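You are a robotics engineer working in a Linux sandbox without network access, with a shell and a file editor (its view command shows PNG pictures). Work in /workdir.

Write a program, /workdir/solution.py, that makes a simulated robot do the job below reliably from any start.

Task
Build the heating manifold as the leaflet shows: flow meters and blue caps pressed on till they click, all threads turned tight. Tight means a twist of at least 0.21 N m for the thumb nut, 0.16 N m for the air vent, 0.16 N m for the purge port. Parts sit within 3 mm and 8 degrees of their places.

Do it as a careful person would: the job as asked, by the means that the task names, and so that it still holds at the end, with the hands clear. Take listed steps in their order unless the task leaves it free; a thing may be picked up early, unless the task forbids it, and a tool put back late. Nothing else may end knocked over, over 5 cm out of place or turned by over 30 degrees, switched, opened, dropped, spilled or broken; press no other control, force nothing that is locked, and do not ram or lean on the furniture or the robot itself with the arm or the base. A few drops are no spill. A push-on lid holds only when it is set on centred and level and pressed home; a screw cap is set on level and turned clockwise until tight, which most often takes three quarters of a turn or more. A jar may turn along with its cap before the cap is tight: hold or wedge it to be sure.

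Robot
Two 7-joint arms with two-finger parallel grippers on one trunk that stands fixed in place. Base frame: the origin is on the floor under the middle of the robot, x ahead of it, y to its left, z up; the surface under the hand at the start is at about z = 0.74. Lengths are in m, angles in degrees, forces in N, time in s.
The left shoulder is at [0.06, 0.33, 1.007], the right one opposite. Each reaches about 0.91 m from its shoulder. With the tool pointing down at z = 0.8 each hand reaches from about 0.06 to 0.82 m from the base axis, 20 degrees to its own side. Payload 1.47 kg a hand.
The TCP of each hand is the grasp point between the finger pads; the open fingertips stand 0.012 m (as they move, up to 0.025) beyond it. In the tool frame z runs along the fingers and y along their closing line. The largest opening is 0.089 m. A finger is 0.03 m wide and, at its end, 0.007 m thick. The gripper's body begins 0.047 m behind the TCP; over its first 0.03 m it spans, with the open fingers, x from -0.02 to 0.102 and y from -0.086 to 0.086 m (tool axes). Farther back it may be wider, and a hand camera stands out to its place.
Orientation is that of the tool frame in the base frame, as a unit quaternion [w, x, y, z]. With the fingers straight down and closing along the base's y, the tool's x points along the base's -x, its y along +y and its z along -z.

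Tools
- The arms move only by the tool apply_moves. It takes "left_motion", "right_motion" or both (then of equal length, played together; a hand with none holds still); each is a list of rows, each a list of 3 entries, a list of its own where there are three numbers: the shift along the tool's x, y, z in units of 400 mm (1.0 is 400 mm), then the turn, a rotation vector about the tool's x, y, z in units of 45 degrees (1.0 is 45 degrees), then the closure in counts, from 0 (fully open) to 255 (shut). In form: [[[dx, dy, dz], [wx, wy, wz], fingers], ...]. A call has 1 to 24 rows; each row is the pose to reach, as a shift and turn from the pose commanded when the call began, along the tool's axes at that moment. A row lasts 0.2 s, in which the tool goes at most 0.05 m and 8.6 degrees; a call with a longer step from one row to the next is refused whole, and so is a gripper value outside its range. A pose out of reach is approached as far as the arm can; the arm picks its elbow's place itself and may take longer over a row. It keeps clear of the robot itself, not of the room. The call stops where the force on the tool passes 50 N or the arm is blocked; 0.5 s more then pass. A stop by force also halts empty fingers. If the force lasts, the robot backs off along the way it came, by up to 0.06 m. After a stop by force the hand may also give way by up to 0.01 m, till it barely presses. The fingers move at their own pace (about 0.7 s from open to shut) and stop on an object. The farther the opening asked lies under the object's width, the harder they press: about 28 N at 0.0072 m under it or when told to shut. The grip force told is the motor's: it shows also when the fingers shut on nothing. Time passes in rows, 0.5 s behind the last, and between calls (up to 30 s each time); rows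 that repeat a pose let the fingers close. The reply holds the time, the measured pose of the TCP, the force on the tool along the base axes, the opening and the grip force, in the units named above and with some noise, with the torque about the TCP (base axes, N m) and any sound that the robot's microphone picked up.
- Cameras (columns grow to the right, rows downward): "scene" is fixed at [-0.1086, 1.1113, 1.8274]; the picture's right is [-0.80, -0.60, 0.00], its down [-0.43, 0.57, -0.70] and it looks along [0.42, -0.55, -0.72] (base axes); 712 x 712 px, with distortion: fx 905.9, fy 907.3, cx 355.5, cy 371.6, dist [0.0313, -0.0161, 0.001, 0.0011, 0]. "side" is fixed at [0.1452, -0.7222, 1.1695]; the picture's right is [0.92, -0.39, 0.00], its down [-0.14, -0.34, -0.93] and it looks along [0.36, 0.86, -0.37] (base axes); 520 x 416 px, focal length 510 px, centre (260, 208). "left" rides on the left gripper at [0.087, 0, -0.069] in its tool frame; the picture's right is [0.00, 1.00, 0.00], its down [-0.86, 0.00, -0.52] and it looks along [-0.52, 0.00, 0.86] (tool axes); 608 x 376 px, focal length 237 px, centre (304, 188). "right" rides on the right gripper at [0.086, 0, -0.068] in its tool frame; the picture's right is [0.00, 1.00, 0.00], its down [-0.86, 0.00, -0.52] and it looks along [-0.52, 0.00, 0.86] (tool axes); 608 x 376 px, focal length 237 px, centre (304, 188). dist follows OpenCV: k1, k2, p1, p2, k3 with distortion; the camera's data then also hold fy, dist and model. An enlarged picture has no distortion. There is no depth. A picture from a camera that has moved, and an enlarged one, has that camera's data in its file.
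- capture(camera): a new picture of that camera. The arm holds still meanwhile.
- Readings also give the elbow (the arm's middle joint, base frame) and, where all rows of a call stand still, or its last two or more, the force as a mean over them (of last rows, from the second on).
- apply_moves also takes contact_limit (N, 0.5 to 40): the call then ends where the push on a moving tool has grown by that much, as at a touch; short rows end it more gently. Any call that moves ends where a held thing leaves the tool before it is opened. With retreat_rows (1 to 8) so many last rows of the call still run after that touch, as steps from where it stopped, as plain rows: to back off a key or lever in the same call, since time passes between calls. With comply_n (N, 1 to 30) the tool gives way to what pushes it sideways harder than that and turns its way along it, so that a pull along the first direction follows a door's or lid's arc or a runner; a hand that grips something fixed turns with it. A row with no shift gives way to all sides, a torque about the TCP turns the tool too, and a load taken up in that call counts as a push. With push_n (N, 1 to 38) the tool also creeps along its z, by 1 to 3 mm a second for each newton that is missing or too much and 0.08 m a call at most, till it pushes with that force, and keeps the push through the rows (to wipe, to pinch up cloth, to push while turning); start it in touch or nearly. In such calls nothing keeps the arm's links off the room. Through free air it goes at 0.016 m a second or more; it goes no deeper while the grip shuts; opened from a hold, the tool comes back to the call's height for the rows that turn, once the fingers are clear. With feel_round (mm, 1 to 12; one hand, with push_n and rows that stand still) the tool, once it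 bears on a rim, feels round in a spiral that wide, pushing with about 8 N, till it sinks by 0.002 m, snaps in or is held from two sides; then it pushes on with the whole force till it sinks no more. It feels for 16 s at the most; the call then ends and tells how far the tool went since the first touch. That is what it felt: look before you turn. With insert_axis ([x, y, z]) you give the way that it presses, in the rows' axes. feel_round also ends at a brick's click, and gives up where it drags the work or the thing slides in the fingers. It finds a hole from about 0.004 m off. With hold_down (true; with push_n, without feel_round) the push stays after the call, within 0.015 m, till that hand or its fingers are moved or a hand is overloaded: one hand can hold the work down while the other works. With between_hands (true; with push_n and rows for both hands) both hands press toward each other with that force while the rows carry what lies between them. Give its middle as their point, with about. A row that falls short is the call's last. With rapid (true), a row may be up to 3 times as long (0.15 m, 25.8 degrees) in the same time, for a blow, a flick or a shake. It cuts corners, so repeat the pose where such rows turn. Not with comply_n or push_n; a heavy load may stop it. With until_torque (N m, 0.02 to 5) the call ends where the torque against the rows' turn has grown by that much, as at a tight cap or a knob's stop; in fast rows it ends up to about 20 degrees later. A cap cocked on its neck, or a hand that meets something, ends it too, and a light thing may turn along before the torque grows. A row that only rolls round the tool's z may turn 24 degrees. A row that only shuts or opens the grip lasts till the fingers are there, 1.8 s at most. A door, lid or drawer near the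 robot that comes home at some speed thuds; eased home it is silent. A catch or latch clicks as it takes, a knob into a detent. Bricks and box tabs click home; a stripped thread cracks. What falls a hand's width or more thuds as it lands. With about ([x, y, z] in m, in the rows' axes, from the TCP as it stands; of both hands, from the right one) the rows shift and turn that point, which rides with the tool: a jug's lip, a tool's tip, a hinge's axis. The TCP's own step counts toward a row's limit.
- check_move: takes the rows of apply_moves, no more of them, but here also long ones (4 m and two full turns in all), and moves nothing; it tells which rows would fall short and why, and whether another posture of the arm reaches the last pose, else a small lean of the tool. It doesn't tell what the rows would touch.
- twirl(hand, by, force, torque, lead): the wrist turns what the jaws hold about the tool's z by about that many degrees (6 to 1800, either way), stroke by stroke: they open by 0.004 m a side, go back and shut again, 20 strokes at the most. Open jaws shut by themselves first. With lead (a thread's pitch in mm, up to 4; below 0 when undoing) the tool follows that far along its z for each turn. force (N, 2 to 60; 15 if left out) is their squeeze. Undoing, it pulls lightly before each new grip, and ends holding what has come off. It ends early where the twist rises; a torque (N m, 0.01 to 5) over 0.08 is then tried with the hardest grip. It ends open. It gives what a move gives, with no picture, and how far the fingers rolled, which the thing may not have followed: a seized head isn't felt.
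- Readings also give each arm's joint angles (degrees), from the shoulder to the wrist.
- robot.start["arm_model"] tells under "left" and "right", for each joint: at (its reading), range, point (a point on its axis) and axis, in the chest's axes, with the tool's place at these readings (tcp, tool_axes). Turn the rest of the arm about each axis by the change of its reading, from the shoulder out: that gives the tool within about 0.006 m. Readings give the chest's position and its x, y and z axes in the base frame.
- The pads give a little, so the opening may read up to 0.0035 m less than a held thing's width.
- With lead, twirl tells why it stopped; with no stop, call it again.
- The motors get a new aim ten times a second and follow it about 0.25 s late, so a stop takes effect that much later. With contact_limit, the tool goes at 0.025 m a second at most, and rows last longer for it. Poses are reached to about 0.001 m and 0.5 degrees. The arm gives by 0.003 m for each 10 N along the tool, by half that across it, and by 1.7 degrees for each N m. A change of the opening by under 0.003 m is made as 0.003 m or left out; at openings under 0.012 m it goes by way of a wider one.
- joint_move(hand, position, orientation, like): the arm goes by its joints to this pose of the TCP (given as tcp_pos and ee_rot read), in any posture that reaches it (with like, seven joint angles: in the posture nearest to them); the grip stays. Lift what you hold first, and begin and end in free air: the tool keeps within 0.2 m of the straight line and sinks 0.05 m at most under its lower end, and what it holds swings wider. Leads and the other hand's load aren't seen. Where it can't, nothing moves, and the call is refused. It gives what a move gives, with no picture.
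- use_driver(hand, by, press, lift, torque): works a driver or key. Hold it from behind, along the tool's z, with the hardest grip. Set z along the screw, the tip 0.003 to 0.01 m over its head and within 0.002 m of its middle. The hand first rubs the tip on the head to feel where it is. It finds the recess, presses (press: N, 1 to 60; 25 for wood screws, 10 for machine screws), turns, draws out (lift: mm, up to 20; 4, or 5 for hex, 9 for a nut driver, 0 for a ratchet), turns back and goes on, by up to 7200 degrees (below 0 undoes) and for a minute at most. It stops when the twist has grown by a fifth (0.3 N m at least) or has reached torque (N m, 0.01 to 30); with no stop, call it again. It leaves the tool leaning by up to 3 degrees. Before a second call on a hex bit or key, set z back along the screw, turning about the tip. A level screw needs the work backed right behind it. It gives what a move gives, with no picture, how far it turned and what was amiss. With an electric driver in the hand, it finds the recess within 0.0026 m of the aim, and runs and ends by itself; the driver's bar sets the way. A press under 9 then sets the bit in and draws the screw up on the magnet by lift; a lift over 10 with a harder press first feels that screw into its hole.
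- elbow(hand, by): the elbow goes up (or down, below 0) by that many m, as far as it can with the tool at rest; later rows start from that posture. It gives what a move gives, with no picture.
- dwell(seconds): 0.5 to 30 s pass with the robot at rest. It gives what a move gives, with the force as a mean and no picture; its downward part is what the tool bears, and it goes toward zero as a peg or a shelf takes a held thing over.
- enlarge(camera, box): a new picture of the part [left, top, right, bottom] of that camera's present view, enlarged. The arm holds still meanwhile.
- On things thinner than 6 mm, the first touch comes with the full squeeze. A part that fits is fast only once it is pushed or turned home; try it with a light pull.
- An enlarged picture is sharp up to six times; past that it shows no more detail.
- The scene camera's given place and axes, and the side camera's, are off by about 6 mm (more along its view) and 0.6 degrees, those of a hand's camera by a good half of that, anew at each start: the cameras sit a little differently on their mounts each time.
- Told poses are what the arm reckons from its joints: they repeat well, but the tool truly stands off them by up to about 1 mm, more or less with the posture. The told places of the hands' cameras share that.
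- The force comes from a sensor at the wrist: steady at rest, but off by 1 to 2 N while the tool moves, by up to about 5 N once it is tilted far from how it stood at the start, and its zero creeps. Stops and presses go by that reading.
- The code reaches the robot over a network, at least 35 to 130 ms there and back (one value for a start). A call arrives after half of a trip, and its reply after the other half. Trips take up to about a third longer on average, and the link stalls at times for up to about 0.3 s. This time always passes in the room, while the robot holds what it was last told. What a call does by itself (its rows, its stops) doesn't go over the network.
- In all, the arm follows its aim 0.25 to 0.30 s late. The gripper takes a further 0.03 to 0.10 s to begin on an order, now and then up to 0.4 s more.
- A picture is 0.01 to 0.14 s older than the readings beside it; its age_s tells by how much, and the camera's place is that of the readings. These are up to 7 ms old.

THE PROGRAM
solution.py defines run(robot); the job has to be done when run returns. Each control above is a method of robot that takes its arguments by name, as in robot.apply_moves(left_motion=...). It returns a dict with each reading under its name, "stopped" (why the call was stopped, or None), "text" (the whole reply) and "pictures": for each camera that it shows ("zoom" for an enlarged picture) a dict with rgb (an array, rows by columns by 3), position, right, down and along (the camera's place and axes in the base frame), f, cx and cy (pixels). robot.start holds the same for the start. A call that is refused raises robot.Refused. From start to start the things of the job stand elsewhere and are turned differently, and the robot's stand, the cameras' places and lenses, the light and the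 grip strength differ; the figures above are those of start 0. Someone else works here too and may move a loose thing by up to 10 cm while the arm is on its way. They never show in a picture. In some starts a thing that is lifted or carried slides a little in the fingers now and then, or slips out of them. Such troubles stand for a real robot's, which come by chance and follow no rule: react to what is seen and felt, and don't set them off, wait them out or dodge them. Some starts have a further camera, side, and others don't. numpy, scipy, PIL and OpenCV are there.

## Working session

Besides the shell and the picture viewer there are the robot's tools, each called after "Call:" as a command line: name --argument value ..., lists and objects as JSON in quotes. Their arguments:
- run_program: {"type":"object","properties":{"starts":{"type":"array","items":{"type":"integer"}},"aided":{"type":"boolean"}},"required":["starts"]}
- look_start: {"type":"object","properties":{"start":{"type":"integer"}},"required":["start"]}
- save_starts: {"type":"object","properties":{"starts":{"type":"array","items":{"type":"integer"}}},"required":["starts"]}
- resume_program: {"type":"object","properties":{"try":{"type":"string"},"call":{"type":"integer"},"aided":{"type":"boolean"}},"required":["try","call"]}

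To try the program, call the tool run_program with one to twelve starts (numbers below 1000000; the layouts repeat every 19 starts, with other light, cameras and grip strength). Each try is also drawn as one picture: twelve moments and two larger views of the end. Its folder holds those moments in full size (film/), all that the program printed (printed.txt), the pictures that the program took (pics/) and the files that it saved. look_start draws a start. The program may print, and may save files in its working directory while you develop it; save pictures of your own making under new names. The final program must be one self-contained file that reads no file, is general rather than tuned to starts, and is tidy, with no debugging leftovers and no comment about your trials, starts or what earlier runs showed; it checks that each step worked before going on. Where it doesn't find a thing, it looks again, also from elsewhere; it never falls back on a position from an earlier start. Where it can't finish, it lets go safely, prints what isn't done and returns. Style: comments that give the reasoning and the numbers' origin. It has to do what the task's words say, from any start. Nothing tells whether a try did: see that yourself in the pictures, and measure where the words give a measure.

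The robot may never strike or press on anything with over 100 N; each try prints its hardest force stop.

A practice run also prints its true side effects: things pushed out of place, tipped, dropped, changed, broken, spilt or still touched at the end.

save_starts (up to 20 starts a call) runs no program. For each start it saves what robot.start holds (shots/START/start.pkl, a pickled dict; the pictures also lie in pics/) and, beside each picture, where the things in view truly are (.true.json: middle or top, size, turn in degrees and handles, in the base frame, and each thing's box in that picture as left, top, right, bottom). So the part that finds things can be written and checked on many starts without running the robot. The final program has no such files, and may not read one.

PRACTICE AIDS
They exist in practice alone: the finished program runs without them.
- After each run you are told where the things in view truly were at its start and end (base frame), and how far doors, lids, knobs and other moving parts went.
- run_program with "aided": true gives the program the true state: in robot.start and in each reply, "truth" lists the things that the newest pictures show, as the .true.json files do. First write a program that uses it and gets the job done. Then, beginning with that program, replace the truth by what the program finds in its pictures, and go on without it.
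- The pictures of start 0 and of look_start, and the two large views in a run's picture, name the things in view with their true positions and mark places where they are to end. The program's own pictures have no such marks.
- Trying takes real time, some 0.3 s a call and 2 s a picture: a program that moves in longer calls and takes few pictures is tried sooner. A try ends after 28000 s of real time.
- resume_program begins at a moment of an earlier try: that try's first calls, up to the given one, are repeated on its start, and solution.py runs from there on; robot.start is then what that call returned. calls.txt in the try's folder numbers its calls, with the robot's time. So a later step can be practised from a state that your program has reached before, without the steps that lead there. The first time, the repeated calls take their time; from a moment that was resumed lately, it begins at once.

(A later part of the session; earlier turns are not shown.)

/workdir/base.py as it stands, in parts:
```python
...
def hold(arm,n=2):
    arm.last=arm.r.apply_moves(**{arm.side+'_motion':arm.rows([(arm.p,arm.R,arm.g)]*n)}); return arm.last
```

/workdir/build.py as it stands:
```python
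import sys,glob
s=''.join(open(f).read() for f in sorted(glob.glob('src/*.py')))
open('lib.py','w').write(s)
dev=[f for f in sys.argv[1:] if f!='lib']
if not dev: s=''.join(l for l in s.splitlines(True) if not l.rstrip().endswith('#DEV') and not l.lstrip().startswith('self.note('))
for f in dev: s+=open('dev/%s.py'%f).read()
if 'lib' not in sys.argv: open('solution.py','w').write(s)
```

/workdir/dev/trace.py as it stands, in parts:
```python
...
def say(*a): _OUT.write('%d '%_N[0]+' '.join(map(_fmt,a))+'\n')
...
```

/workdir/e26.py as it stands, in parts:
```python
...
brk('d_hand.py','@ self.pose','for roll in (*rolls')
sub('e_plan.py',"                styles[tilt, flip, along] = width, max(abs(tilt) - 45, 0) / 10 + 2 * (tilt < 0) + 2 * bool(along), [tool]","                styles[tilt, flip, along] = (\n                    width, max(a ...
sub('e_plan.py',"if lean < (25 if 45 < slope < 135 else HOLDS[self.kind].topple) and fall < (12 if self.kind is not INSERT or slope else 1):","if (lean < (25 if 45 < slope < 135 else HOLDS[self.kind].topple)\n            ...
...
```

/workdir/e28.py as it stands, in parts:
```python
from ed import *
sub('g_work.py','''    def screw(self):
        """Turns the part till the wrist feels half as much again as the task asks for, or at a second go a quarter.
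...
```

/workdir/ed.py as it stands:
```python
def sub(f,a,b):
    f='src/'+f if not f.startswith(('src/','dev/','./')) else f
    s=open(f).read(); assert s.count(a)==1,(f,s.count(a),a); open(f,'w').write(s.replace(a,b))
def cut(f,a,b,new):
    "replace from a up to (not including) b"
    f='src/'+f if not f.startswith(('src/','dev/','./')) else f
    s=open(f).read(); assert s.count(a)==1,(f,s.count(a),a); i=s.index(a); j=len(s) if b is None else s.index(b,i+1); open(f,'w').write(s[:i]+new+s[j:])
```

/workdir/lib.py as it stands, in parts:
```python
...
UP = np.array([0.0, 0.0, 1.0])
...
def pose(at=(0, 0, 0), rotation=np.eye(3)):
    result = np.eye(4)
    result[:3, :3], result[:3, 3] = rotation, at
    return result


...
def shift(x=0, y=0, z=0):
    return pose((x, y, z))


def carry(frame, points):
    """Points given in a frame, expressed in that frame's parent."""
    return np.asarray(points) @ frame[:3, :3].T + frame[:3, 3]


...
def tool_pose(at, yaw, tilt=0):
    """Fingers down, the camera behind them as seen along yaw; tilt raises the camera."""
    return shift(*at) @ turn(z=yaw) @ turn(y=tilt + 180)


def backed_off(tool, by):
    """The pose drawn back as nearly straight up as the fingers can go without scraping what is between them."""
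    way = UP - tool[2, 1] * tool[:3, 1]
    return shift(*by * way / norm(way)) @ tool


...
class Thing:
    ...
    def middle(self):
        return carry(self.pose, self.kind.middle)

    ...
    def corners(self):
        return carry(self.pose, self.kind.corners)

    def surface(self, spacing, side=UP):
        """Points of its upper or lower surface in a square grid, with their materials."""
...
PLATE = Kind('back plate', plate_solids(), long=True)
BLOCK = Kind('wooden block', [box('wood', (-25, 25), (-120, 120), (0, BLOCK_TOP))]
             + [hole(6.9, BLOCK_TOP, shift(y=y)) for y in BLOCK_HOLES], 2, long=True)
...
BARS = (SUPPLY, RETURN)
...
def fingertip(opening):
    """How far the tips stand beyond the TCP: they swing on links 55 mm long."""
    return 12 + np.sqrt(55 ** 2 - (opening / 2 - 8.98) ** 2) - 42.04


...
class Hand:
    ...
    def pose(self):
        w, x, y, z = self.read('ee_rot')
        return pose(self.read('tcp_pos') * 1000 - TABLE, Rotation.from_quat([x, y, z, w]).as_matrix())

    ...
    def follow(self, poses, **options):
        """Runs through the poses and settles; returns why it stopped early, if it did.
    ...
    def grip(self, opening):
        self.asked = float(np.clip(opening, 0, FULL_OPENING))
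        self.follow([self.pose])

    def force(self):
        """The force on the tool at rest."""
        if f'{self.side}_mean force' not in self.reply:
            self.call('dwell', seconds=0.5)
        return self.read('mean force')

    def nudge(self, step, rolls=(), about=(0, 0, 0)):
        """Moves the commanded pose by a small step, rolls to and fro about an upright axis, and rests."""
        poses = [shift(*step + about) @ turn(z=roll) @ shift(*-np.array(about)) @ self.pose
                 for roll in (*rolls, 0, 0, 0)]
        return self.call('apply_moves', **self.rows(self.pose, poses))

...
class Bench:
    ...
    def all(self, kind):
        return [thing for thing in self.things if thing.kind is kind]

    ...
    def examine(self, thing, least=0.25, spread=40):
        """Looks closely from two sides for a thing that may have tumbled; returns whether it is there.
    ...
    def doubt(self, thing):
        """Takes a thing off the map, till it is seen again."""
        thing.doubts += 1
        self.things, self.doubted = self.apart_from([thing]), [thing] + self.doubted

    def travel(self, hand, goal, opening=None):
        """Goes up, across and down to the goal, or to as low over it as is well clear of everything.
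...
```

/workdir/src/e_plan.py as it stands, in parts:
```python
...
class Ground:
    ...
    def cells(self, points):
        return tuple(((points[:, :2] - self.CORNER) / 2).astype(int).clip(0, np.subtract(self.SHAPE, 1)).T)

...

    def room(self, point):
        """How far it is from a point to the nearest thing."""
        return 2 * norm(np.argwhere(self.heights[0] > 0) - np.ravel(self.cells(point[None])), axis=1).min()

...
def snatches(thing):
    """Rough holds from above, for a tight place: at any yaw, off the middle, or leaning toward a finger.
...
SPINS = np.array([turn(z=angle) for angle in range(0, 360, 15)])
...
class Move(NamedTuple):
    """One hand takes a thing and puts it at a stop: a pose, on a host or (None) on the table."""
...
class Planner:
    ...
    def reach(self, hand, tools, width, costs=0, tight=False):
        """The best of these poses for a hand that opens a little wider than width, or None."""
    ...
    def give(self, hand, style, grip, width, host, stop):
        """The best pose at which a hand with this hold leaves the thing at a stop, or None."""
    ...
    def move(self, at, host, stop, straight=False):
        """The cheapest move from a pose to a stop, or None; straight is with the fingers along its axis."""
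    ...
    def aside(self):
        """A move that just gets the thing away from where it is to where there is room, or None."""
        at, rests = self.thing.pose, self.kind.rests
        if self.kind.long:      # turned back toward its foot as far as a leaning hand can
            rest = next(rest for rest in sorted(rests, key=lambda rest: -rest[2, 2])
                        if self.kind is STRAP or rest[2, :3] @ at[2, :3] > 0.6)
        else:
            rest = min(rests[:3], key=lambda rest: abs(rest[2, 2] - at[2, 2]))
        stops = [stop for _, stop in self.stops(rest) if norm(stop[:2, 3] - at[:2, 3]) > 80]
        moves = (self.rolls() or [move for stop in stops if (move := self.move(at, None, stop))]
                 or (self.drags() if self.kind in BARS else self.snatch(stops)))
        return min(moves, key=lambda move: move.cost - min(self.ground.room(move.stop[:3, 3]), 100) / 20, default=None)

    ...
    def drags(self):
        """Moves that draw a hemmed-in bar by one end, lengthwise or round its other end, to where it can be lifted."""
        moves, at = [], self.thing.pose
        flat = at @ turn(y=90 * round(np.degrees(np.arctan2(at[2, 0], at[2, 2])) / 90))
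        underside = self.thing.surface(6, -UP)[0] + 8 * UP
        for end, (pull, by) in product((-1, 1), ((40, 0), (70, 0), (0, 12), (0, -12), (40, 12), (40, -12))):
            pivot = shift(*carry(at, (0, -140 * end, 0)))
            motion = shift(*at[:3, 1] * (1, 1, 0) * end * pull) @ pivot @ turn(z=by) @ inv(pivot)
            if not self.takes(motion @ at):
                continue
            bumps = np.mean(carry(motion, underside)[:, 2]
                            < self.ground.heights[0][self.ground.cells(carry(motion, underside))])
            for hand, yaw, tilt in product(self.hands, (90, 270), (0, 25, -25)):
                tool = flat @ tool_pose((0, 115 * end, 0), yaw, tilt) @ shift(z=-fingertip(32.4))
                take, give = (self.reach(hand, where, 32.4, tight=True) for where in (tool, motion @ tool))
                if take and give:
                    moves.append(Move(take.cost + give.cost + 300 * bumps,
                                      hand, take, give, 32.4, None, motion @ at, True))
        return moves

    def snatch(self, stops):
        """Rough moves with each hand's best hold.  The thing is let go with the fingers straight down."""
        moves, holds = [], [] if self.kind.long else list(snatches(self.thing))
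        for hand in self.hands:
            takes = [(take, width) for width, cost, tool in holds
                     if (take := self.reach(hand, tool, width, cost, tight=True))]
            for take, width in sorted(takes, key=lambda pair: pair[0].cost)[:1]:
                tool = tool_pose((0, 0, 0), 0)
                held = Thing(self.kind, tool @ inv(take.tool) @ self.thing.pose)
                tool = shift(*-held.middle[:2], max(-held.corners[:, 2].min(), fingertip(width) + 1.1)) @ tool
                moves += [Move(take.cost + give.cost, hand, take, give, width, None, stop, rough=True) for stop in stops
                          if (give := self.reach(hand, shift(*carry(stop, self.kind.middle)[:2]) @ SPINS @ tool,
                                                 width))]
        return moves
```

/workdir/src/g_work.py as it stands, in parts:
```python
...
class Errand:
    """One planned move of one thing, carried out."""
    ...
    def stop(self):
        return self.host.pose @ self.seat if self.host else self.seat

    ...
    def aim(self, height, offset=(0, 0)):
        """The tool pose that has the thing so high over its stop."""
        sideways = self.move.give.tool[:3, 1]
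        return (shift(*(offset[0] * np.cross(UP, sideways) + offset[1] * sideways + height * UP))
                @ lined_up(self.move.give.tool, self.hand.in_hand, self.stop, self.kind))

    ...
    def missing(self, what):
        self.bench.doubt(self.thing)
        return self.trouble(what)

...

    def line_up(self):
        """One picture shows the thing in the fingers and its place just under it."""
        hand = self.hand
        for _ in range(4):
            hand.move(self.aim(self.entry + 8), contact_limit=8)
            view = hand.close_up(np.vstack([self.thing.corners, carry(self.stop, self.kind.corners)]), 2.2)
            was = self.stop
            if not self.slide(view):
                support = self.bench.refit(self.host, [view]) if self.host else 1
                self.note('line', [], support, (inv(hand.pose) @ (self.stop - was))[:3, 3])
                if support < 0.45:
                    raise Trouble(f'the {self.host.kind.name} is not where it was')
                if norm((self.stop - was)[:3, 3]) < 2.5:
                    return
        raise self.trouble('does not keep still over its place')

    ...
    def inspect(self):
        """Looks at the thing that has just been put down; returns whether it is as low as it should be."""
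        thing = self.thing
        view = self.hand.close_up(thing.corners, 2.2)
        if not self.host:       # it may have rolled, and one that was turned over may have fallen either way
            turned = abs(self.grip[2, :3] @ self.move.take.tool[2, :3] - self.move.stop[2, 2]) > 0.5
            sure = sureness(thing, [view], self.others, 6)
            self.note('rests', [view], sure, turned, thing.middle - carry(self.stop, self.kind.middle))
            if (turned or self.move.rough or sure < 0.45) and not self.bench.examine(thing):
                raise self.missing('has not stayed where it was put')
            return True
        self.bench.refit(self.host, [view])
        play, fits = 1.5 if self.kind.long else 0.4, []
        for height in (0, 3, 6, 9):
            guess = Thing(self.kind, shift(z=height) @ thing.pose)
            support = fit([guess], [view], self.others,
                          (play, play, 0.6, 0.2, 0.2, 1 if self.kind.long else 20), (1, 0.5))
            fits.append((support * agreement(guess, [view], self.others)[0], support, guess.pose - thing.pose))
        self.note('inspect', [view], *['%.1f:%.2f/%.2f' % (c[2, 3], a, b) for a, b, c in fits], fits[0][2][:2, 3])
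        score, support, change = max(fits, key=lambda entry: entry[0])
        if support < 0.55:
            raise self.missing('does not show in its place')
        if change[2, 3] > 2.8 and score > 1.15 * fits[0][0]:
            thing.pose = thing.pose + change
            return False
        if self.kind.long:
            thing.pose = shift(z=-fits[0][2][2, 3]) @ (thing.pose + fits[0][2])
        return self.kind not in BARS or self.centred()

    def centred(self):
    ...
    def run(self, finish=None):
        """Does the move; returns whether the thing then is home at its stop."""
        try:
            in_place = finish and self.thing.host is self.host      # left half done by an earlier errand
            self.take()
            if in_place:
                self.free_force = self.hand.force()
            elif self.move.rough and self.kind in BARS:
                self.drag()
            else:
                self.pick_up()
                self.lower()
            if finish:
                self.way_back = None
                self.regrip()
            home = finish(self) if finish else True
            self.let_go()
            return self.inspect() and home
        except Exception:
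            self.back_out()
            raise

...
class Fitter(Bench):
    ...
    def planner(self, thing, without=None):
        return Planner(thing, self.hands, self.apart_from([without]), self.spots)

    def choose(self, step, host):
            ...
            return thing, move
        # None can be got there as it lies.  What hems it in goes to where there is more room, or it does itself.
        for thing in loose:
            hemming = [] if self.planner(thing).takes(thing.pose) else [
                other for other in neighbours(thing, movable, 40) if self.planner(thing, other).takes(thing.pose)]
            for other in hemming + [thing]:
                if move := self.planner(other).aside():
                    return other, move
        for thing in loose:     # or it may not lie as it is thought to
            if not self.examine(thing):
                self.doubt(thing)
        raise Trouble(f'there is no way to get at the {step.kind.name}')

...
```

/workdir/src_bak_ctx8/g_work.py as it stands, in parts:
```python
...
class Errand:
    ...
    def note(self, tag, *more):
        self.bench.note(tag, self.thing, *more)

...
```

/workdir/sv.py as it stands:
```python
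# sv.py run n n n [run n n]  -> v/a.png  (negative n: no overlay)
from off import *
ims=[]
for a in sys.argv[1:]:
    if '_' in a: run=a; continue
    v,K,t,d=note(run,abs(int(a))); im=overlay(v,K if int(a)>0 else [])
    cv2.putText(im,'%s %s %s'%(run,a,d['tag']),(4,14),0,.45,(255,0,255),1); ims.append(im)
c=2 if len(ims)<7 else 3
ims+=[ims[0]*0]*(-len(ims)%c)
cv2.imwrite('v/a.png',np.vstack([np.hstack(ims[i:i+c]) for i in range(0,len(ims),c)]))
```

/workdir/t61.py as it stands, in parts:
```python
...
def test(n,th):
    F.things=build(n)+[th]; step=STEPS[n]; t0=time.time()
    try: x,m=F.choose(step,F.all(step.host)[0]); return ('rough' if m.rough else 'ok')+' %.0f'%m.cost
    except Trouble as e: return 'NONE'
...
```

View /workdir/v/a.png

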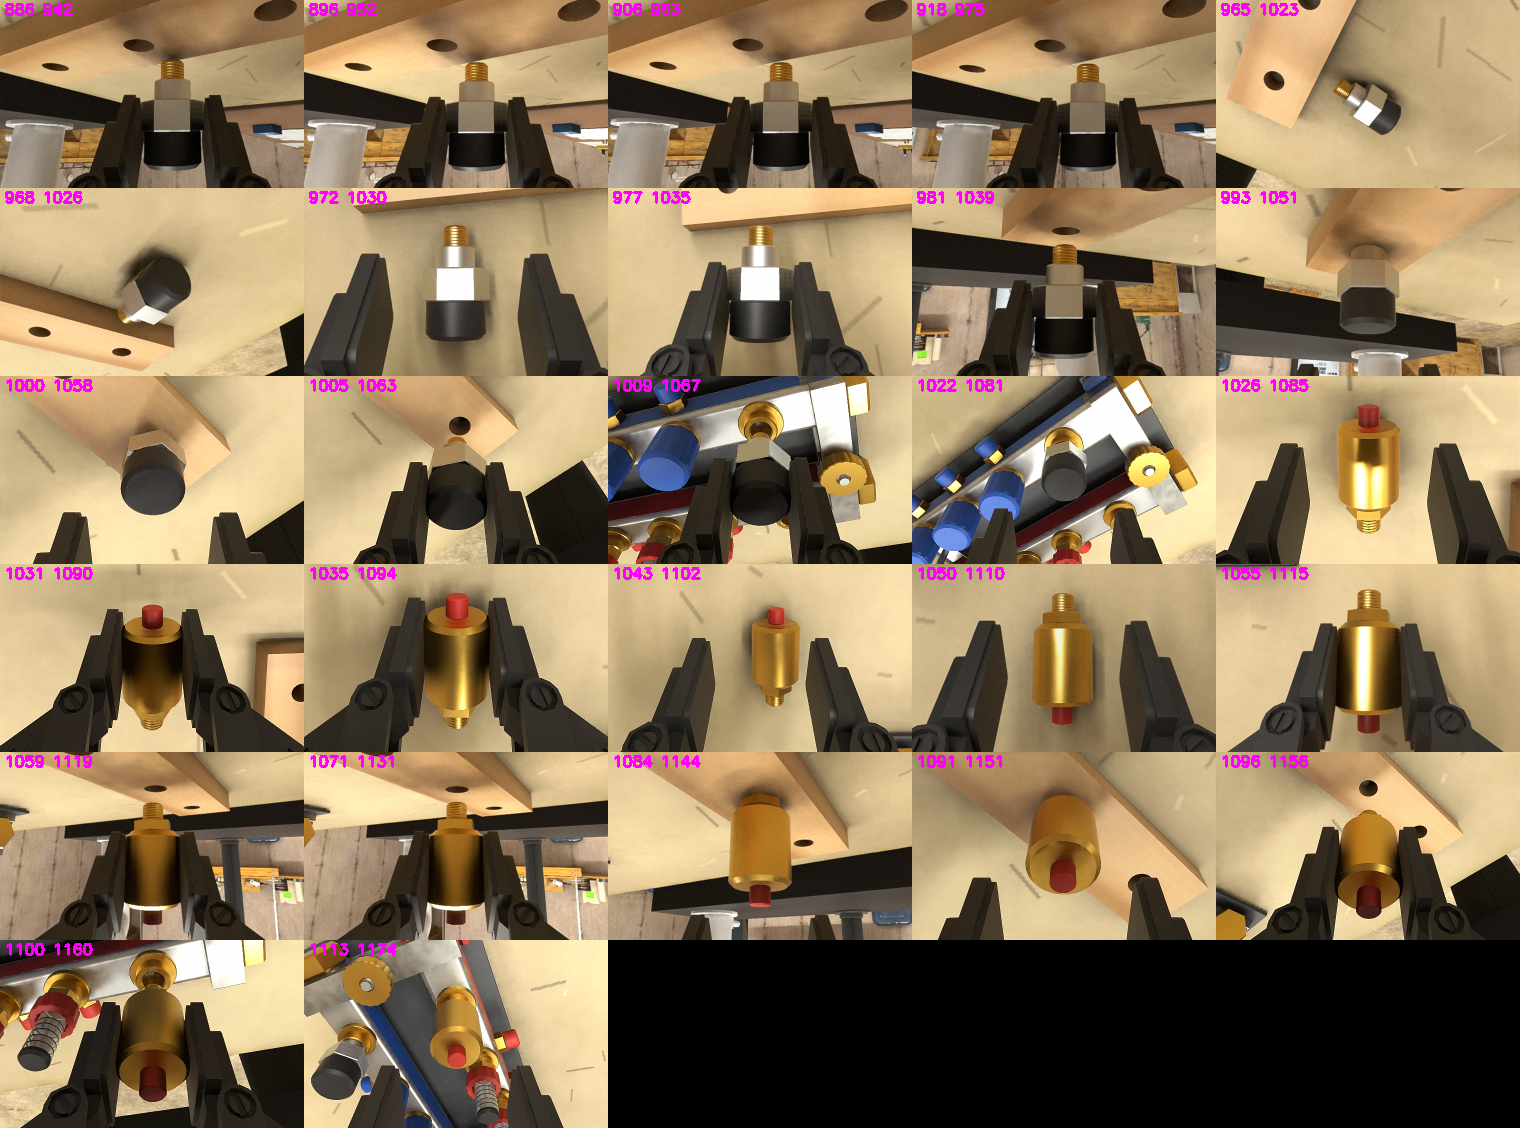

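```bash
cd /workdir && cat > e31.py <<'E'
from ed import *
sub('e_plan.py','''                 or (self.drags() if self.kind in BARS else self.snatch(stops)))
''','''                 or (self.drags() if self.kind in BARS else self.snatch(stops)))
''')
cut('e_plan.py','    def snatch(self, stops):',None,'''    def rough_takes(self, at):
        """Each hand's best rough hold of the thing at a pose, with the width."""
        holds = [] if self.kind.long else list(snatches(Thing(self.kind, at)))
        for hand in self.hands:
            takes = [(hand, take, width) for width, cost, tool in holds
                     if (take := self.reach(hand, tool, width, cost, tight=True))]
            yield from sorted(takes, key=lambda option: option[1].cost)[:1]

    def snatch(self, stops):
        """Moves with a rough hold.  The thing is let go with the fingers straight down."""
        moves = []
        for hand, take, width in self.rough_takes(self.thing.pose):
            tool = tool_pose((0, 0, 0), 0)
            held = Thing(self.kind, tool @ inv(take.tool) @ self.thing.pose)
            tool = shift(*-held.middle[:2], max(-held.corners[:, 2].min(), fingertip(width) + 1.1)) @ tool
            moves += [Move(take.cost + give.cost, hand, take, give, width, None, stop, rough=True) for stop in stops
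                      if (give := self.reach(hand, shift(*carry(stop, self.kind.middle)[:2]) @ SPINS @ tool, width))]
        return moves

    def rake(self):
        """A move that draws a part out of a corner that is too tight for open fingers, or None.

        The shut fingertips bear on its top.  It goes in a straight line, to where it can be gripped best.
        """
        at, points, moves = self.thing.pose, self.thing.surface(2)[0], []
        top = points[points[:, 2] > points[:, 2].max() - 2].mean(0)
        underside = self.thing.surface(4, -UP)[0] + 4 * UP
        ways = [carry(spin, (1, 0, 0)) for spin in SPINS]
        bumps = [np.mean([self.ground.buried(underside + way * far) for far in (15, 30, 45)]) for way in ways]
        for index, far in product(np.argsort(bumps)[:0 if self.kind.long else 2], (30, 50, 80)):
            way = ways[index]
            ease = min((take.cost for _, take, _ in self.rough_takes(shift(*way * far) @ at)), default=30)
            for hand, spin, ahead in product(self.hands, SPINS, (0, 6, 12)):
                tool = shift(*top + way * ahead) @ spin @ tool_pose((0, 0, 0), 0) @ shift(z=-fingertip(0))
                reaches = [self.reach(hand, shift(*way * far * part) @ tool, 0, tight=True) for part in (0, 0.5, 1)]
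                if all(reaches):
                    moves.append(Move(ease + 100 * bumps[index] + far / 20 + ahead / 2
                                      + max(reach.cost for reach in reaches) / 2,
                                      hand, reaches[0], reaches[2], 0, None, shift(*way * far) @ at, True))
        return min(moves, key=lambda move: move.cost, default=None)
''')
sub('e_plan.py','''    def room(self, point):''','''    def buried(self, points):
        """The share of the points that are under the top of something."""
        return np.mean(points[:, 2] < self.heights[0][self.cells(points)])

    def room(self, point):''')
sub('e_plan.py','''            bumps = np.mean(carry(motion, underside)[:, 2]
                            < self.ground.heights[0][self.ground.cells(carry(motion, underside))])
''','''            bumps = self.ground.buried(carry(motion, underside))
''')
sub('g_work.py','''        for thing in loose:     # or it may not lie as it is thought to
            if not self.examine(thing):
                self.doubt(thing)
''','''        for thing in loose:     # or it may not lie as it is thought to; if it does, it is in a corner
            was = thing.middle
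            if not self.examine(thing):
                self.doubt(thing)
            elif norm(thing.middle - was) < 5 and (move := self.planner(thing).rake()):
                return thing, move
''')
sub('g_work.py','''    def line_up(self):''','''    def rake(self):
        """Draws the thing along under the shut fingertips; 3 mm beyond the touch, the arm presses with 5 N."""
        hand, take = self.hand, self.move.take.tool
        self.bench.travel(hand, backed_off(take, 80), 2)
        hand.grip(2)
        hand.move(backed_off(take, 10), contact_limit=8)
        hand.move(shift(z=-4) @ take, contact_limit=3)
        hand.nudge(-3 * UP)
        self.note('rake', [], hand.at - take[:3, 3], hand.force())
        hand.move(shift(*(self.move.give.tool - take)[:3, 3]) @ hand.pose, contact_limit=12)
        self.note('raked', [], hand.at - take[:3, 3], hand.force())
        self.thing.pose = shift(*(hand.at - take[:3, 3])[:2] / 2) @ self.thing.pose     # if it rolls, it goes half as far
        hand.move(backed_off(hand.pose, 60))
        if not self.bench.examine(self.thing, spread=55):
            raise self.missing('has not stayed where it was drawn')

    def line_up(self):''')
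sub('g_work.py','''        try:
            in_place =''','''        try:
            if not self.move.width:
                self.rake()
                return False
            in_place =''')
E
python3 e31.py; python3 build.py lib; sed -i "s/return ('rough' if m.rough else 'ok')+' %.0f'%m.cost/return ('RAKE %s %s %.0fs'%(carry(inv(plate.pose),carry(m.stop,th.kind.middle)).round(),carry(inv(plate.pose),m.take.tool[:3,3]).round(),time.time()-t0) if not m.width else 'rough' if m.rough else 'ok')+' %.0f'%m.cost/" t61.py;  (timeout 560 python3 t61.py 1 4 7 10 13 > t61a.txt 2>&1 &) ; timeout 560 python3 t61.py 2 5 8 16 18 19 > t61b.txt 2>&1; sleep 45; cat t61a.txt t61b.txt | grep -vE 'rough|ok '; wc -l t61?.txt
```

```text
thumb nut 90 2 97 yaw 284 RAKE [-4. 67. 19.] [ 2. 95. 57.] 11s 10
thumb nut 0 2 92 yaw 359 RAKE [-3. 63. 12.] [ 1. 86. 43.] 9s 12
thumb nut 0 -6 98 yaw 239 RAKE [-3. 48. 12.] [-6. 92. 43.] 8s 22
thumb nut 180 12 91 yaw 141 RAKE [-1. 64. 12.] [ 7. 80. 43.] 9s 24
thumb nut 90 -11 82 yaw 159 RAKE [ 6. 57. 19.] [-10.  77.  57.] 11s 21
thumb nut 90 -11 99 yaw 90 RAKE [-1. 71. 19.] [-7. 90. 57.] 11s 15
thumb nut 180 9 82 yaw 57 RAKE [-4. 55. 12.] [ 6. 76. 43.] 10s 13
thumb nut 90 -3 97 yaw 343 RAKE [ 1. 47. 19.] [-0. 90. 57.] 11s 11
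flow meter 94 -11 63 yaw 269 RAKE [ 6. 38. 14.] [-8. 70. 49.] 6s 45
valve insert 140 -5 100 yaw 351 NONE
thumb nut 0 5 -83 yaw 68 RAKE [  3. -53.  12.] [  4. -71.  43.] 10s 13
thumb nut 0 9 -97 yaw 232 RAKE [ -0. -69.  12.] [  5. -86.  43.] 10s 28
thumb nut 90 1 -92 yaw 310 RAKE [ -1. -62.  19.] [  2. -94.  57.] 13s 8
thumb nut 0 -4 -81 yaw 356 RAKE [  2. -52.  12.] [ -4. -81.  43.] 10s 10
thumb nut 180 -3 -94 yaw 322 RAKE [  3. -65.  12.] [ -2. -88.  43.] 10s 13
thumb nut 0 -3 -96 yaw 124 RAKE [  3. -67.  12.] [ -1. -84.  43.] 10s 17
flow meter 94 -8 -65 yaw 88 RAKE [ 7. 14. 14.] [ -9. -77.  49.] 6s 26
air vent 90 -2 -72 yaw 91 RAKE [ -4. -43.  19.] [ -2. -68.  58.] 9s 13
  40 t61a.txt
  50 t61b.txt
  90 total
```

```bash
cd /workdir && cat > e32.py <<'E'
from ed import *
sub('e_plan.py','''        at, points, moves = self.thing.pose, self.thing.surface(2)[0], []
''','''        if self.kind.long:
            return None
        at, points, moves = self.thing.pose, self.thing.surface(2)[0], []
''')
sub('e_plan.py','[:0 if self.kind.long else 2]','[:2]')
sub('g_work.py','''        self.thing.pose = shift(*(hand.at - take[:3, 3])[:2] / 2) @ self.thing.pose     # if it rolls, it goes half as far
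''','''        # One that rolls goes half as far as the fingers, so it is sought round there.
        self.thing.pose = shift(*(hand.at - take[:3, 3])[:2] / 2) @ self.thing.pose
''')
E
python3 e32.py; cat > dev/corner.py <<'E'


# ---- development: drops one part of each kind into the corner by a strap
_DONE=set(); _lower=Errand.lower
def _lower2(self):
    k=self.kind
    if k.long or k in _DONE or not self.host or self.host.kind is BLOCK or not self.way_back: return _lower(self)
    _DONE.add(k); plate=self.bench.all(PLATE)[0]; rng=np.random.default_rng(len(_DONE)+int(plate.pose[0,3]))
    at=carry(plate.pose,(rng.uniform(-6,6),np.sign(self.seat[1,3])*rng.uniform(80,92),40))
    tool=shift(*(at-self.thing.pose[:3,3]))@self.hand.pose
    tool=shift(*(at-self.stop[:3,3]))@self.aim(0)
    self.bench.travel(self.hand,tool); say('DROP',k.name,carry(inv(plate.pose),self.thing.pose[:3,3]))
    self.hand.asked=self.hand.opening+12; self.hand.follow([self.hand.pose]); self.hand.grip(0)
Errand.lower=_lower2
E
python3 build.py trace corner
```

```text
(no output)
```

Call:
run_program --starts '[116,117]'

```text
start 116: the program ran to its end; ended at 3333 s after 1496 calls; force stops 0; side effects: none; picture: runs/056_start116/film.png
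truly, at the start (base frame, m): back plate middle [0.48, 0.091, 0.777], turned -90.0 degrees; supply bar middle [0.451, 0.323, 0.764], turned 0.0 degrees; return bar middle [0.441, -0.145, 0.764], turned -8.0 degrees; clamp strap middle [0.337, 0.205, 0.745], turned 146.0 degrees; clamp strap middle [0.317, 0.066, 0.745], turned 162.0 degrees; lock ring middle [0.423, 0.544, 0.746], turned -87.0 degrees; valve insert middle [0.676, -0.275, 0.754], turned 101.0 degrees; lock ring middle [0.438, 0.622, 0.746], turned 123.0 degrees; valve insert middle [0.295, -0.029, 0.754], turned -171.0 degrees; lock ring middle [0.374, 0.508, 0.746], turned 117.0 degrees; valve insert middle [0.385, -0.373, 0.754], turned -40.0 degrees; thumb nut middle [0.602, 0.121, 0.747], turned -162.0 degrees; thumb nut middle [0.646, -0.193, 0.747], turned 150.0 degrees; flow meter middle [0.464, 0.482, 0.749], turned -28.0 degrees; valve cap middle [0.287, -0.36, 0.756], turned -71.0 degrees; flow meter middle [0.592, 0.393, 0.749], turned -1.0 degrees
truly, at the end (base frame, m): back plate middle [0.48, 0.092, 0.777], turned -90.0 degrees; supply bar middle [0.43, 0.1, 0.778], turned -90.0 degrees; return bar middle [0.53, 0.1, 0.778], turned -90.0 degrees; clamp strap middle [0.48, -0.031, 0.793], turned 90.0 degrees; clamp strap middle [0.479, 0.213, 0.793], turned -90.0 degrees; lock ring middle [0.423, 0.544, 0.746], turned -87.0 degrees; valve insert middle [0.676, -0.275, 0.754], turned 101.0 degrees; lock ring middle [0.438, 0.622, 0.746], turned 123.0 degrees; valve insert middle [0.295, -0.029, 0.754], turned -171.0 degrees; lock ring middle [0.374, 0.508, 0.746], turned 117.0 degrees; valve insert middle [0.385, -0.373, 0.754], turned -40.0 degrees; thumb nut middle [0.48,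 -0.03, 0.805], turned -160.0 degrees; thumb nut middle [0.479, 0.214, 0.805], turned 170.0 degrees; flow meter middle [0.438, 0.122, 0.819], turned 59.0 degrees; valve cap middle [0.287, -0.36, 0.756], turned -71.0 degrees; flow meter middle [0.48, 0.117, 0.755], turned -50.0 degrees
Looking again: the clamp strap is not where it was.
Looking again: the thumb nut slipped out of the left hand.
Looking again: the flow meter slipped out of the left hand.
Looking again: the flow meter is not between the fingers, which shut to 0 mm.
Looking again: no flow meter is in sight.
Looking again: no flow meter is in sight.
Looking again: there is no way to get at the flow meter.
Looking again: there is no way to get at the flow meter.
Looking again: there is no way to get at the flow meter.
Looking again: there is no way to get at the flow meter.
Looking again: the flow meter is not where it was.
Looking again: no flow meter is in sight.
Looking again: no flow meter is in sight.
Looking again: no flow meter is in sight.
Looking again: no flow meter is in sight.
Looking again: there is no way to get at the flow meter.
Looking again: there is no way to get at the flow meter.
Looking again: the flow meter has not stayed where it was drawn.
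Looking again: the flow meter does not come free.
Looking again: the flow meter does not come free.
Looking again: the flow meter does not come free.
Not fitted: flow meter, lock ring, lock ring, lock ring, valve insert, valve insert, valve insert, valve cap, valve cap, valve cap, purge port, air vent

start 117: the program ran to its end; ended at 4466 s after 2140 calls; force stops 0; side effects: none; picture: runs/056_start117/film.png
truly, at the start (base frame, m): back plate middle [0.415, 0.145, 0.777], turned -90.0 degrees; supply bar middle [0.442, 0.365, 0.764], turned 1.0 degrees; return bar middle [0.401, -0.082, 0.764], turned 0.0 degrees; clamp strap middle [0.592, 0.23, 0.745], turned -158.0 degrees; clamp strap middle [0.272, 0.012, 0.745], turned -130.0 degrees; lock ring middle [0.379, 0.579, 0.746], turned -151.0 degrees; valve insert middle [0.29, -0.365, 0.754], turned -82.0 degrees; lock ring middle [0.287, 0.297, 0.746], turned -123.0 degrees; valve insert middle [0.539, 0.037, 0.754], turned 165.0 degrees; lock ring middle [0.228, 0.393, 0.746], turned 173.0 degrees; valve insert middle [0.585, -0.161, 0.754], turned -10.0 degrees; thumb nut middle [0.585, 0.525, 0.747], turned 88.0 degrees; thumb nut middle [0.599, -0.021, 0.747], turned -33.0 degrees; flow meter middle [0.24, 0.159, 0.749], turned -73.0 degrees; valve cap middle [0.565, -0.264, 0.756], turned 135.0 degrees; flow meter middle [0.323, 0.659, 0.749], turned -132.0 degrees
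truly, at the end (base frame, m): back plate middle [0.415, 0.145, 0.777], turned -90.0 degrees; supply bar middle [0.365, 0.154, 0.778], turned -90.0 degrees; return bar middle [0.465, 0.154, 0.778], turned -90.0 degrees; clamp strap middle [0.415, 0.022, 0.793], turned -90.0 degrees; clamp strap middle [0.415, 0.267, 0.793], turned -90.0 degrees; lock ring middle [0.372, 0.125, 0.816], turned -108.0 degrees; valve insert middle [0.457, 0.175, 0.804], turned 3.0 degrees; lock ring middle [0.373, 0.225, 0.816], turned -77.0 degrees; valve insert middle [0.457, 0.124, 0.804], turned 71.0 degrees; lock ring middle [0.373, 0.174, 0.816], turned 115.0 degrees; valve insert middle [0.458, 0.225, 0.804], turned 21.0 degrees; thumb nut middle [0.414, 0.023, 0.805], turned -30.0 degrees; thumb nut middle [0.415, 0.267, 0.805], turned 2.0 degrees; flow meter middle [0.372, 0.225, 0.819], turned 106.0 degrees; valve cap middle [0.457, 0.125, 0.809], turned 143.0 degrees; flow meter middle [0.372, 0.175, 0.819], turned -37.0 degrees
Looking again: the thumb nut slipped out of the left hand.
Looking again: the thumb nut slipped out of the left hand.
Looking again: the thumb nut slipped out of the left hand.
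Looking again: the flow meter slipped out of the left hand.
Looking again: the lock ring slipped out of the left hand.
Looking again: there is no way to get at the lock ring.
Looking again: the valve insert slipped out of the left hand.
Looking again: no valve insert is in sight.
Looking again: the valve insert is not between the fingers, which shut to 0 mm.
Looking again: no valve insert is in sight.
Looking again: the valve insert is not between the fingers, which shut to 0 mm.
Looking again: the valve insert slipped out of the right hand.
Looking again: the valve cap slipped out of the right hand.
Looking again: the purge port slipped out of the right hand.
Looking again: the air vent slipped out of the left hand.
Looking again: the air vent slipped out of the left hand.
The manifold is built.
```

```bash
cd /workdir; awk '/DROP/{p=1} p' runs/056_start116/out.txt | grep -vE ' (bear|line|hold|down|twirl|inspect|heard|review|group|gone) ' | sed -E 's/ (True|False) (True|False)\)/)/g' | cut -c1-190 | head -120
```

```text
209 DROP thumb nut [ 2.7 87.6 89.4]
214 TROUBLE  the thumb nut slipped out of the left hand
239 found nut [482.5 178.2  15.7] 9.10 0.44
247 examine nut n050 n051 [481.8 179.   13.5] (0.57 1 -109) (0.56 1 -136) (0.56 2 -165) (0.49 7 -77)
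247 plan nut right [ 645.4 -192.1    7. ] 4.67 back plate [478.7 214. ] [0, 0] 29.40
250 look nut n052 0.77 (0.90 1.00) [ 0.1 -0.7  0. ]
285 examine nut n056 n057 [481.8 178.9  13.9] (0.55 1 -159) (0.55 1 -92) (0.39 153 -91) (0.39 51 94)
285 plan nut right [481.8 178.9  13.9] 11.24 None [481.9 128.9] [0, 0] 0
291 rake nut [ 1.   1.  -0.2] [-0.4 -0.7  4.5]
293 raked nut [  0.8 -48.2  -0.4] [0.1 0.4 5.4]
294   stopped apply_moves stopped in row 3 (right hand): the held thing left the tool; the commanded pose is now the measured one
301 examine nut n058 n059 [483.  132.9  14. ] (0.62 1 -12) (0.60 2 103) (0.50 176 100) (0.40 69 72)
301 plan nut right [483.  132.9  14. ] 12.60 None [630. -90.] [15, 15] 29.40
304 look nut n060 0.61 (0.81 0.92) [ 0.4 -0.  -0.3]
324 rests nut n063 0.78 False [ 1.2 -0.1 -0. ]
324 plan nut right [631.2 -90.1   7. ] 10.01 back plate [479.9 -32.2] [0, 0] 29.40
327 look nut n064 0.77 (0.90 1.00) [-0.2 -0.2  0. ]
355 plan meter left [593.  392.4   9.6] 11.46 wooden block [525.5 429.7] [-35, 59] 15.00
361 look meter n068 0.69 (0.81 1.00) [-0.9  0.3 -0. ]
384 plan meter left [525.5 430.3  35.2] 7.01 supply bar [436.7 172.2] [0, 0] 15.00
388 look meter n072 0.43 (0.49 1.00) [ 0.4  0.5 -0. ]
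395 DROP flow meter [ 2.9 87.5 90.2]
400 TROUBLE  the flow meter slipped out of the left hand
433 examine meter n082 n083 [492.3 183.1  34.9] (0.46 23 17) (0.22 0 145) (0.00 99 -94)
433 restored meter [492.3 183.1  34.9] 0
433 plan meter left [492.3 183.1  34.9] 4.24 None [ 330. -140.] [0, 0] 33.66
439 look meter n084 0.55 (0.70 0.97) [ 0.7 -1.1  0.8]
445 TROUBLE  the flow meter is not between the fingers, which shut to 0 mm
480 examine meter n093 n094 [493.  182.1  35.7] (0.27 174 26) (0.24 98 28) (0.24 174 34) (0.23 44 16)
480 plan meter left [383.1 380.8   9.6] 17.81 wooden block [465.5 430.1] [-35, 59] 15.00
482   SHORT right [ 280. -420.  300.] 3.83 0.47 [-13.4 -50.   -5.6 144.   -4.4  85.8 -16.2]
486 look meter n095 0.73 (0.84 1.00) [-0.8  0.8 -0. ]
509 plan meter left [464.9 430.6  34.9] 7.04 supply bar [436.7 172.2] [0, 0] 15.00
513 look meter n099 0.42 (0.47 1.00) [ 0.1 -0.8 -0. ]
540 plan meter left [464.8 480.9   9.6] 3.65 None [301.1 110. ] [0, 0] 56.99
544 look meter n103 0.73 (0.84 1.00) [-0.5  1.1 -0. ]
558   stopped apply_moves stopped in row 3 (left hand): the held thing left the tool; the commanded pose is now the measured one
561 rests meter n104 0.10 False [-3.1  0.8 -0. ]
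567 examine meter n105 n106 [325.8 110.6   9.6] (0.69 94 145) (0.64 95 145) (0.26 115 148) (0.24 75 176)
567 plan meter left [325.8 110.6   9.6] 7.02 None [ 350.5 -110.5] [0, 0] 15.00
570 look meter n107 0.75 (0.86 1.00) [ 0.3  0.3 -0. ]
586 rests meter n110 0.72 False [ 0.1 -0.4 -0. ]
586 plan meter right [330.1 -90.4   9.6] 13.87 wooden block [ 344.9 -239.9] [45, -49] 15.00
592 look meter n111 0.75 (0.86 1.00) [-0.6  1.1 -0. ]
616 plan meter right [ 344.8 -239.3   35. ] 13.00 supply bar [438.  121.1] [0, 0] 15.00
619 look meter n115 0.44 (0.49 0.99) [-0.  -0.4 -0. ]
646 TROUBLE  no flow meter is in sight
683 examine meter n127 n128 [493.  182.1  35.7] (0.24 174 -2) (0.12 10 25) (0.07 8 -12)
683 TROUBLE  no flow meter is in sight
712 found meter [477.5 179.6  12.6] 103.02 0.35
720 examine meter n137 n138 [480.  179.9  16.5] (0.32 61 46) (0.31 118 49) (0.29 41 24) (0.22 161 -36)
728 examine meter n139 n140 [483.2 182.   11.9] (0.34 83 48) (0.28 40 28) (0.23 102 9) (0.22 88 -127)
728 TROUBLE  there is no way to get at the flow meter
758 found meter [481.3 178.8  18.1] 84.89 0.36
766 examine meter n149 n150 [481.7 183.1   6.9] (0.39 88 46) (0.37 112 49) (0.36 66 45) (0.30 120 55)
774 examine meter n151 n152 [480.2 180.1  14.6] (0.36 67 42) (0.35 108 52) (0.32 172 98) (0.31 167 -62)
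774 TROUBLE  there is no way to get at the flow meter
802 found meter [812.4 269.7  92.2] 41.71 0.33
812 examine meter n161 n162 [812.4 269.7  92.2] (0.16 120 -7) (0.16 165 4) (0.16 166 -180) (0.15 134 -5)
820 examine meter n163 n164 [481.5 178.8  15.5] (0.40 88 40) (0.10 169 14) (0.08 164 48) (0.08 164 147)
820 restored meter [481.5 178.8  15.5] 0
828 examine meter n165 n166 [482.5 178.8  17.1] (0.34 71 33) (0.28 86 44) (0.23 95 44) (0.20 105 -144)
828 TROUBLE  there is no way to get at the flow meter
855 found meter [476.3 176.5  16.6] 76.30 0.26
863 examine meter n175 n176 [482.1 182.2   9.2] (0.36 106 51) (0.32 64 47) (0.31 111 51) (0.29 113 49)
871 examine meter n177 n178 [482.1 181.5  10.6] (0.38 95 49) (0.33 106 56) (0.33 112 51) (0.29 110 51)
871 plan meter left [482.1 181.5  10.6] 19.83 None [463.2  79.6] [0, 0] 0
880 rake meter [-0.  -0.6  4.5] [-2.7  0.8  7. ]
882 raked meter [  0.1 -80.1   1.8] [-0.4  0.2  0.7]
889 examine meter n179 n180 [479.9 185.3   8.5] (0.33 102 47) (0.26 114 55) (0.19 119 58) (0.18 75 -127)
895 examine meter n181 n182 [479.9 185.3   8.5] (0.21 130 -127) (0.16 43 22) (0.14 117 -159) (0.12 3 78)
895 TROUBLE  there is no way to get at the flow meter
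922 found meter [757.1 258.3  16.7] 106.32 0.29
930 examine meter n191 n192 [745.4 258.   17.8] (0.29 76 89) (0.27 14 -79) (0.26 97 93) (0.23 154 96)
930 plan meter left [745.4 258.   17.8] 9.41 None [301.1 110. ] [0, 0] 45.32
933 look meter n193 0.10 (0.25 0.88) [ 3.5 -3.2 -0.5]
936 TROUBLE  the flow meter is not where it was
974 examine meter n202 n203 [745.4 258.   17.8] (0.17 126 -87) (0.16 86 66) (0.15 68 177) (0.13 159 153)
974 TROUBLE  no flow meter is in sight
1002 found meter [756.8 256.5  21.4] 102.08 0.27
1012 examine meter n212 n213 [756.8 256.5  21.4] (0.22 112 -160) (0.16 98 20) (0.14 170 60) (0.13 148 24)
1020 examine meter n214 n215 [745.4 258.   17.8] (0.17 86 61) (0.12 51 88) (0.11 166 -88) (0.11 94 -176)
1020 TROUBLE  no flow meter is in sight
1046 found meter [754.7 254.9  25.6] 104.90 0.33
1056 examine meter n224 n225 [754.7 254.9  25.6] (0.16 64 145) (0.14 140 8) (0.13 144 36) (0.07 180 -15)
1064 examine meter n226 n227 [756.8 256.5  21.4] (0.14 99 18) (0.13 158 -54) (0.12 94 -176) (0.10 48 -32)
1072 examine meter n228 n229 [745.4 258.   17.8] (0.16 86 62) (0.12 50 88) (0.11 117 -111) (0.09 94 -171)
1072 TROUBLE  no flow meter is in sight
1109 examine meter n238 n239 [754.7 254.9  25.6] (0.19 66 146) (0.15 95 18) (0.10 93 2) (0.10 88 -178)
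1117 examine meter n240 n241 [756.8 256.5  21.4] (0.17 71 149) (0.16 180 136) (0.14 144 -73) (0.13 105 20)
1117 TROUBLE  no flow meter is in sight
1145 found meter [479.2 179.4  18.1] 90.04 0.40
1153 examine meter n250 n251 [477.6 183.4   6.5] (0.40 65 29) (0.37 113 48) (0.36 58 33) (0.36 107 51)
1161 examine meter n252 n253 [478.8 183.2   9.1] (0.35 53 35) (0.34 116 48) (0.32 108 57) (0.28 45 42)
1161 TROUBLE  there is no way to get at the flow meter
1195 examine meter n262 n263 [477.6 182.8   7.1] (0.37 64 30) (0.34 83 41) (0.25 50 38) (0.20 114 31)
1195 restored meter [477.6 182.8   7.1] 0
1203 examine meter n264 n265 [481.  181.8  12.8] (0.39 86 46) (0.36 113 48) (0.36 67 41) (0.33 109 59)
1203 TROUBLE  there is no way to get at the flow meter
1233 found meter [479.6 179.6  18.6] 89.87 0.39
1241 examine meter n274 n275 [478.8 181.6   9.4] (0.38 96 45) (0.38 113 48) (0.35 97 51) (0.33 51 38)
1249 examine meter n276 n277 [481.1 183.6  10. ] (0.34 102 49) (0.28 36 17) (0.25 53 38) (0.23 23 6)
1249 plan meter left [481.1 183.6  10. ] 36.46 None [462.5  82.2] [0, 0] 0
1252   SHORT right [ 280. -420.  300.] 3.31 0.43 [-10.2 -50.2  -7.6 143.9  -6.1  86.1 -14.4]
1258 rake meter [ 0.2 -0.   4.4] [-2.2  1.6  8.1]
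1260 raked meter [ -0.5 -80.2   1.4] [0.1 0.8 1.6]
1267 examine meter n278 n279 [477.5 178.   11.8] (0.44 103 49) (0.30 113 56) (0.25 51 12) (0.20 63 48)
1274 examine meter n280 n281 [478.9 176.5  15. ] (0.52 94 44) (0.44 92 44) (0.37 80 41) (0.37 78 43)
1274 plan meter left [478.9 176.5  15. ] 18.46 None [458.2  76.3] [0, 0] 0
1279 rake meter [ 0.3 -0.5  0.7] [-1.9  0.6  6.9]
1281 raked meter [  0.9 -20.2   1. ] [-0.2  1.1  2.1]
1288 examine meter n282 n283 [480.4 162.1  12.5] (0.46 103 51) (0.26 111 46) (0.14 73 -125) (0.14 154 117)
1294 examine meter n284 n285 [480.6 161.8  13.3] (0.46 101 50) (0.46 97 48) (0.28 102 43) (0.28 106 54)
1294 plan meter left [480.6 161.8  13.3] 15.09 None [462.2  90.1] [0, 0] 0
1300 rake meter [ 1.8 -0.4  1.2] [-1.4  0.4  7.5]
1302 raked meter [  1.6 -49.8   0.7] [-0.6  0.6  6.4]
1303   stopped apply_moves stopped in row 3 (left hand): the held thing left the tool; the commanded pose is now the measured one
1309 examine meter n286 n287 [481.3 136.9  13.3] (0.20 149 166) (0.13 15 19) (0.13 158 -74) (0.09 52 6)
1312 TROUBLE  the flow meter has not stayed where it was drawn
1346 examine meter n296 n297 [481.5 117.4  16.2] (0.51 93 51) (0.35 74 48) (0.34 114 56) (0.33 98 51)
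```

```bash
cd /workdir; awk '$1>=1346' runs/056_start116/out.txt | grep -vE ' (bear|line|hold|down|twirl|inspect|heard|review|group|gone) ' | sed -E 's/ (True|False) (True|False)\)/)/g' | cut -c1-170 | head -24; python3 sv.py 056_start116 84 93 127 139 280 281 286 296 297
```

```text
1346 examine meter n296 n297 [481.5 117.4  16.2] (0.51 93 51) (0.35 74 48) (0.34 114 56) (0.33 98 51)
1346 restored meter [481.5 117.4  16.2] 0
1346 plan meter left [481.5 117.4  16.2] 5.21 None [301.1 110. ] [0, 0] 53.01
1352 look meter n298 0.45 (0.64 0.54) [ 0. -0. -1.]
1361 TROUBLE  the flow meter does not come free
1394 examine meter n307 n308 [480.  116.8  16.4] (0.50 94 38) (0.35 109 43) (0.31 94 33) (0.31 114 47)
1394 restored meter [480.  116.8  16.4] 0
1394 plan meter left [480.  116.8  16.4] 3.55 None [301.1 160. ] [0, 0] 41.58
1401 look meter n309 0.50 (0.65 0.62) [-0.4 -0.2 -1.6]
1410 TROUBLE  the flow meter does not come free
1437 found meter [479.7 116.3  18.1] 93.05 0.48
1445 examine meter n318 n319 [479.7 116.8  16.7] (0.54 95 38) (0.38 96 37) (0.35 102 40) (0.34 87 35)
1445 plan meter left [479.7 116.8  16.7] 3.65 None [301.1 110. ] [0, 0] 41.60
1448   SHORT right [ 280. -420.  300.] 3.38 0.43 [  0.1 -51.7 -14.2 143.7 -11.3  87.2  -7.9]
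1450   SHORT left [479.7 118.  117.9] 3.07 0.43 [  0.    9.3  27.6 126.2  -6.   45.9  31.1]
1452 look meter n320 0.50 (0.66 0.60) [-0.1 -0.2 -1.8]
1461 TROUBLE  the flow meter does not come free
1485 found meter [472.9 114.2   9.6] 94.39 0.30
1493 examine meter n329 n330 [479.6 117.5  15.8] (0.53 94 38) (0.53 94 38) (0.51 94 39) (0.42 101 40)
1496 end, cpu 609.25
```

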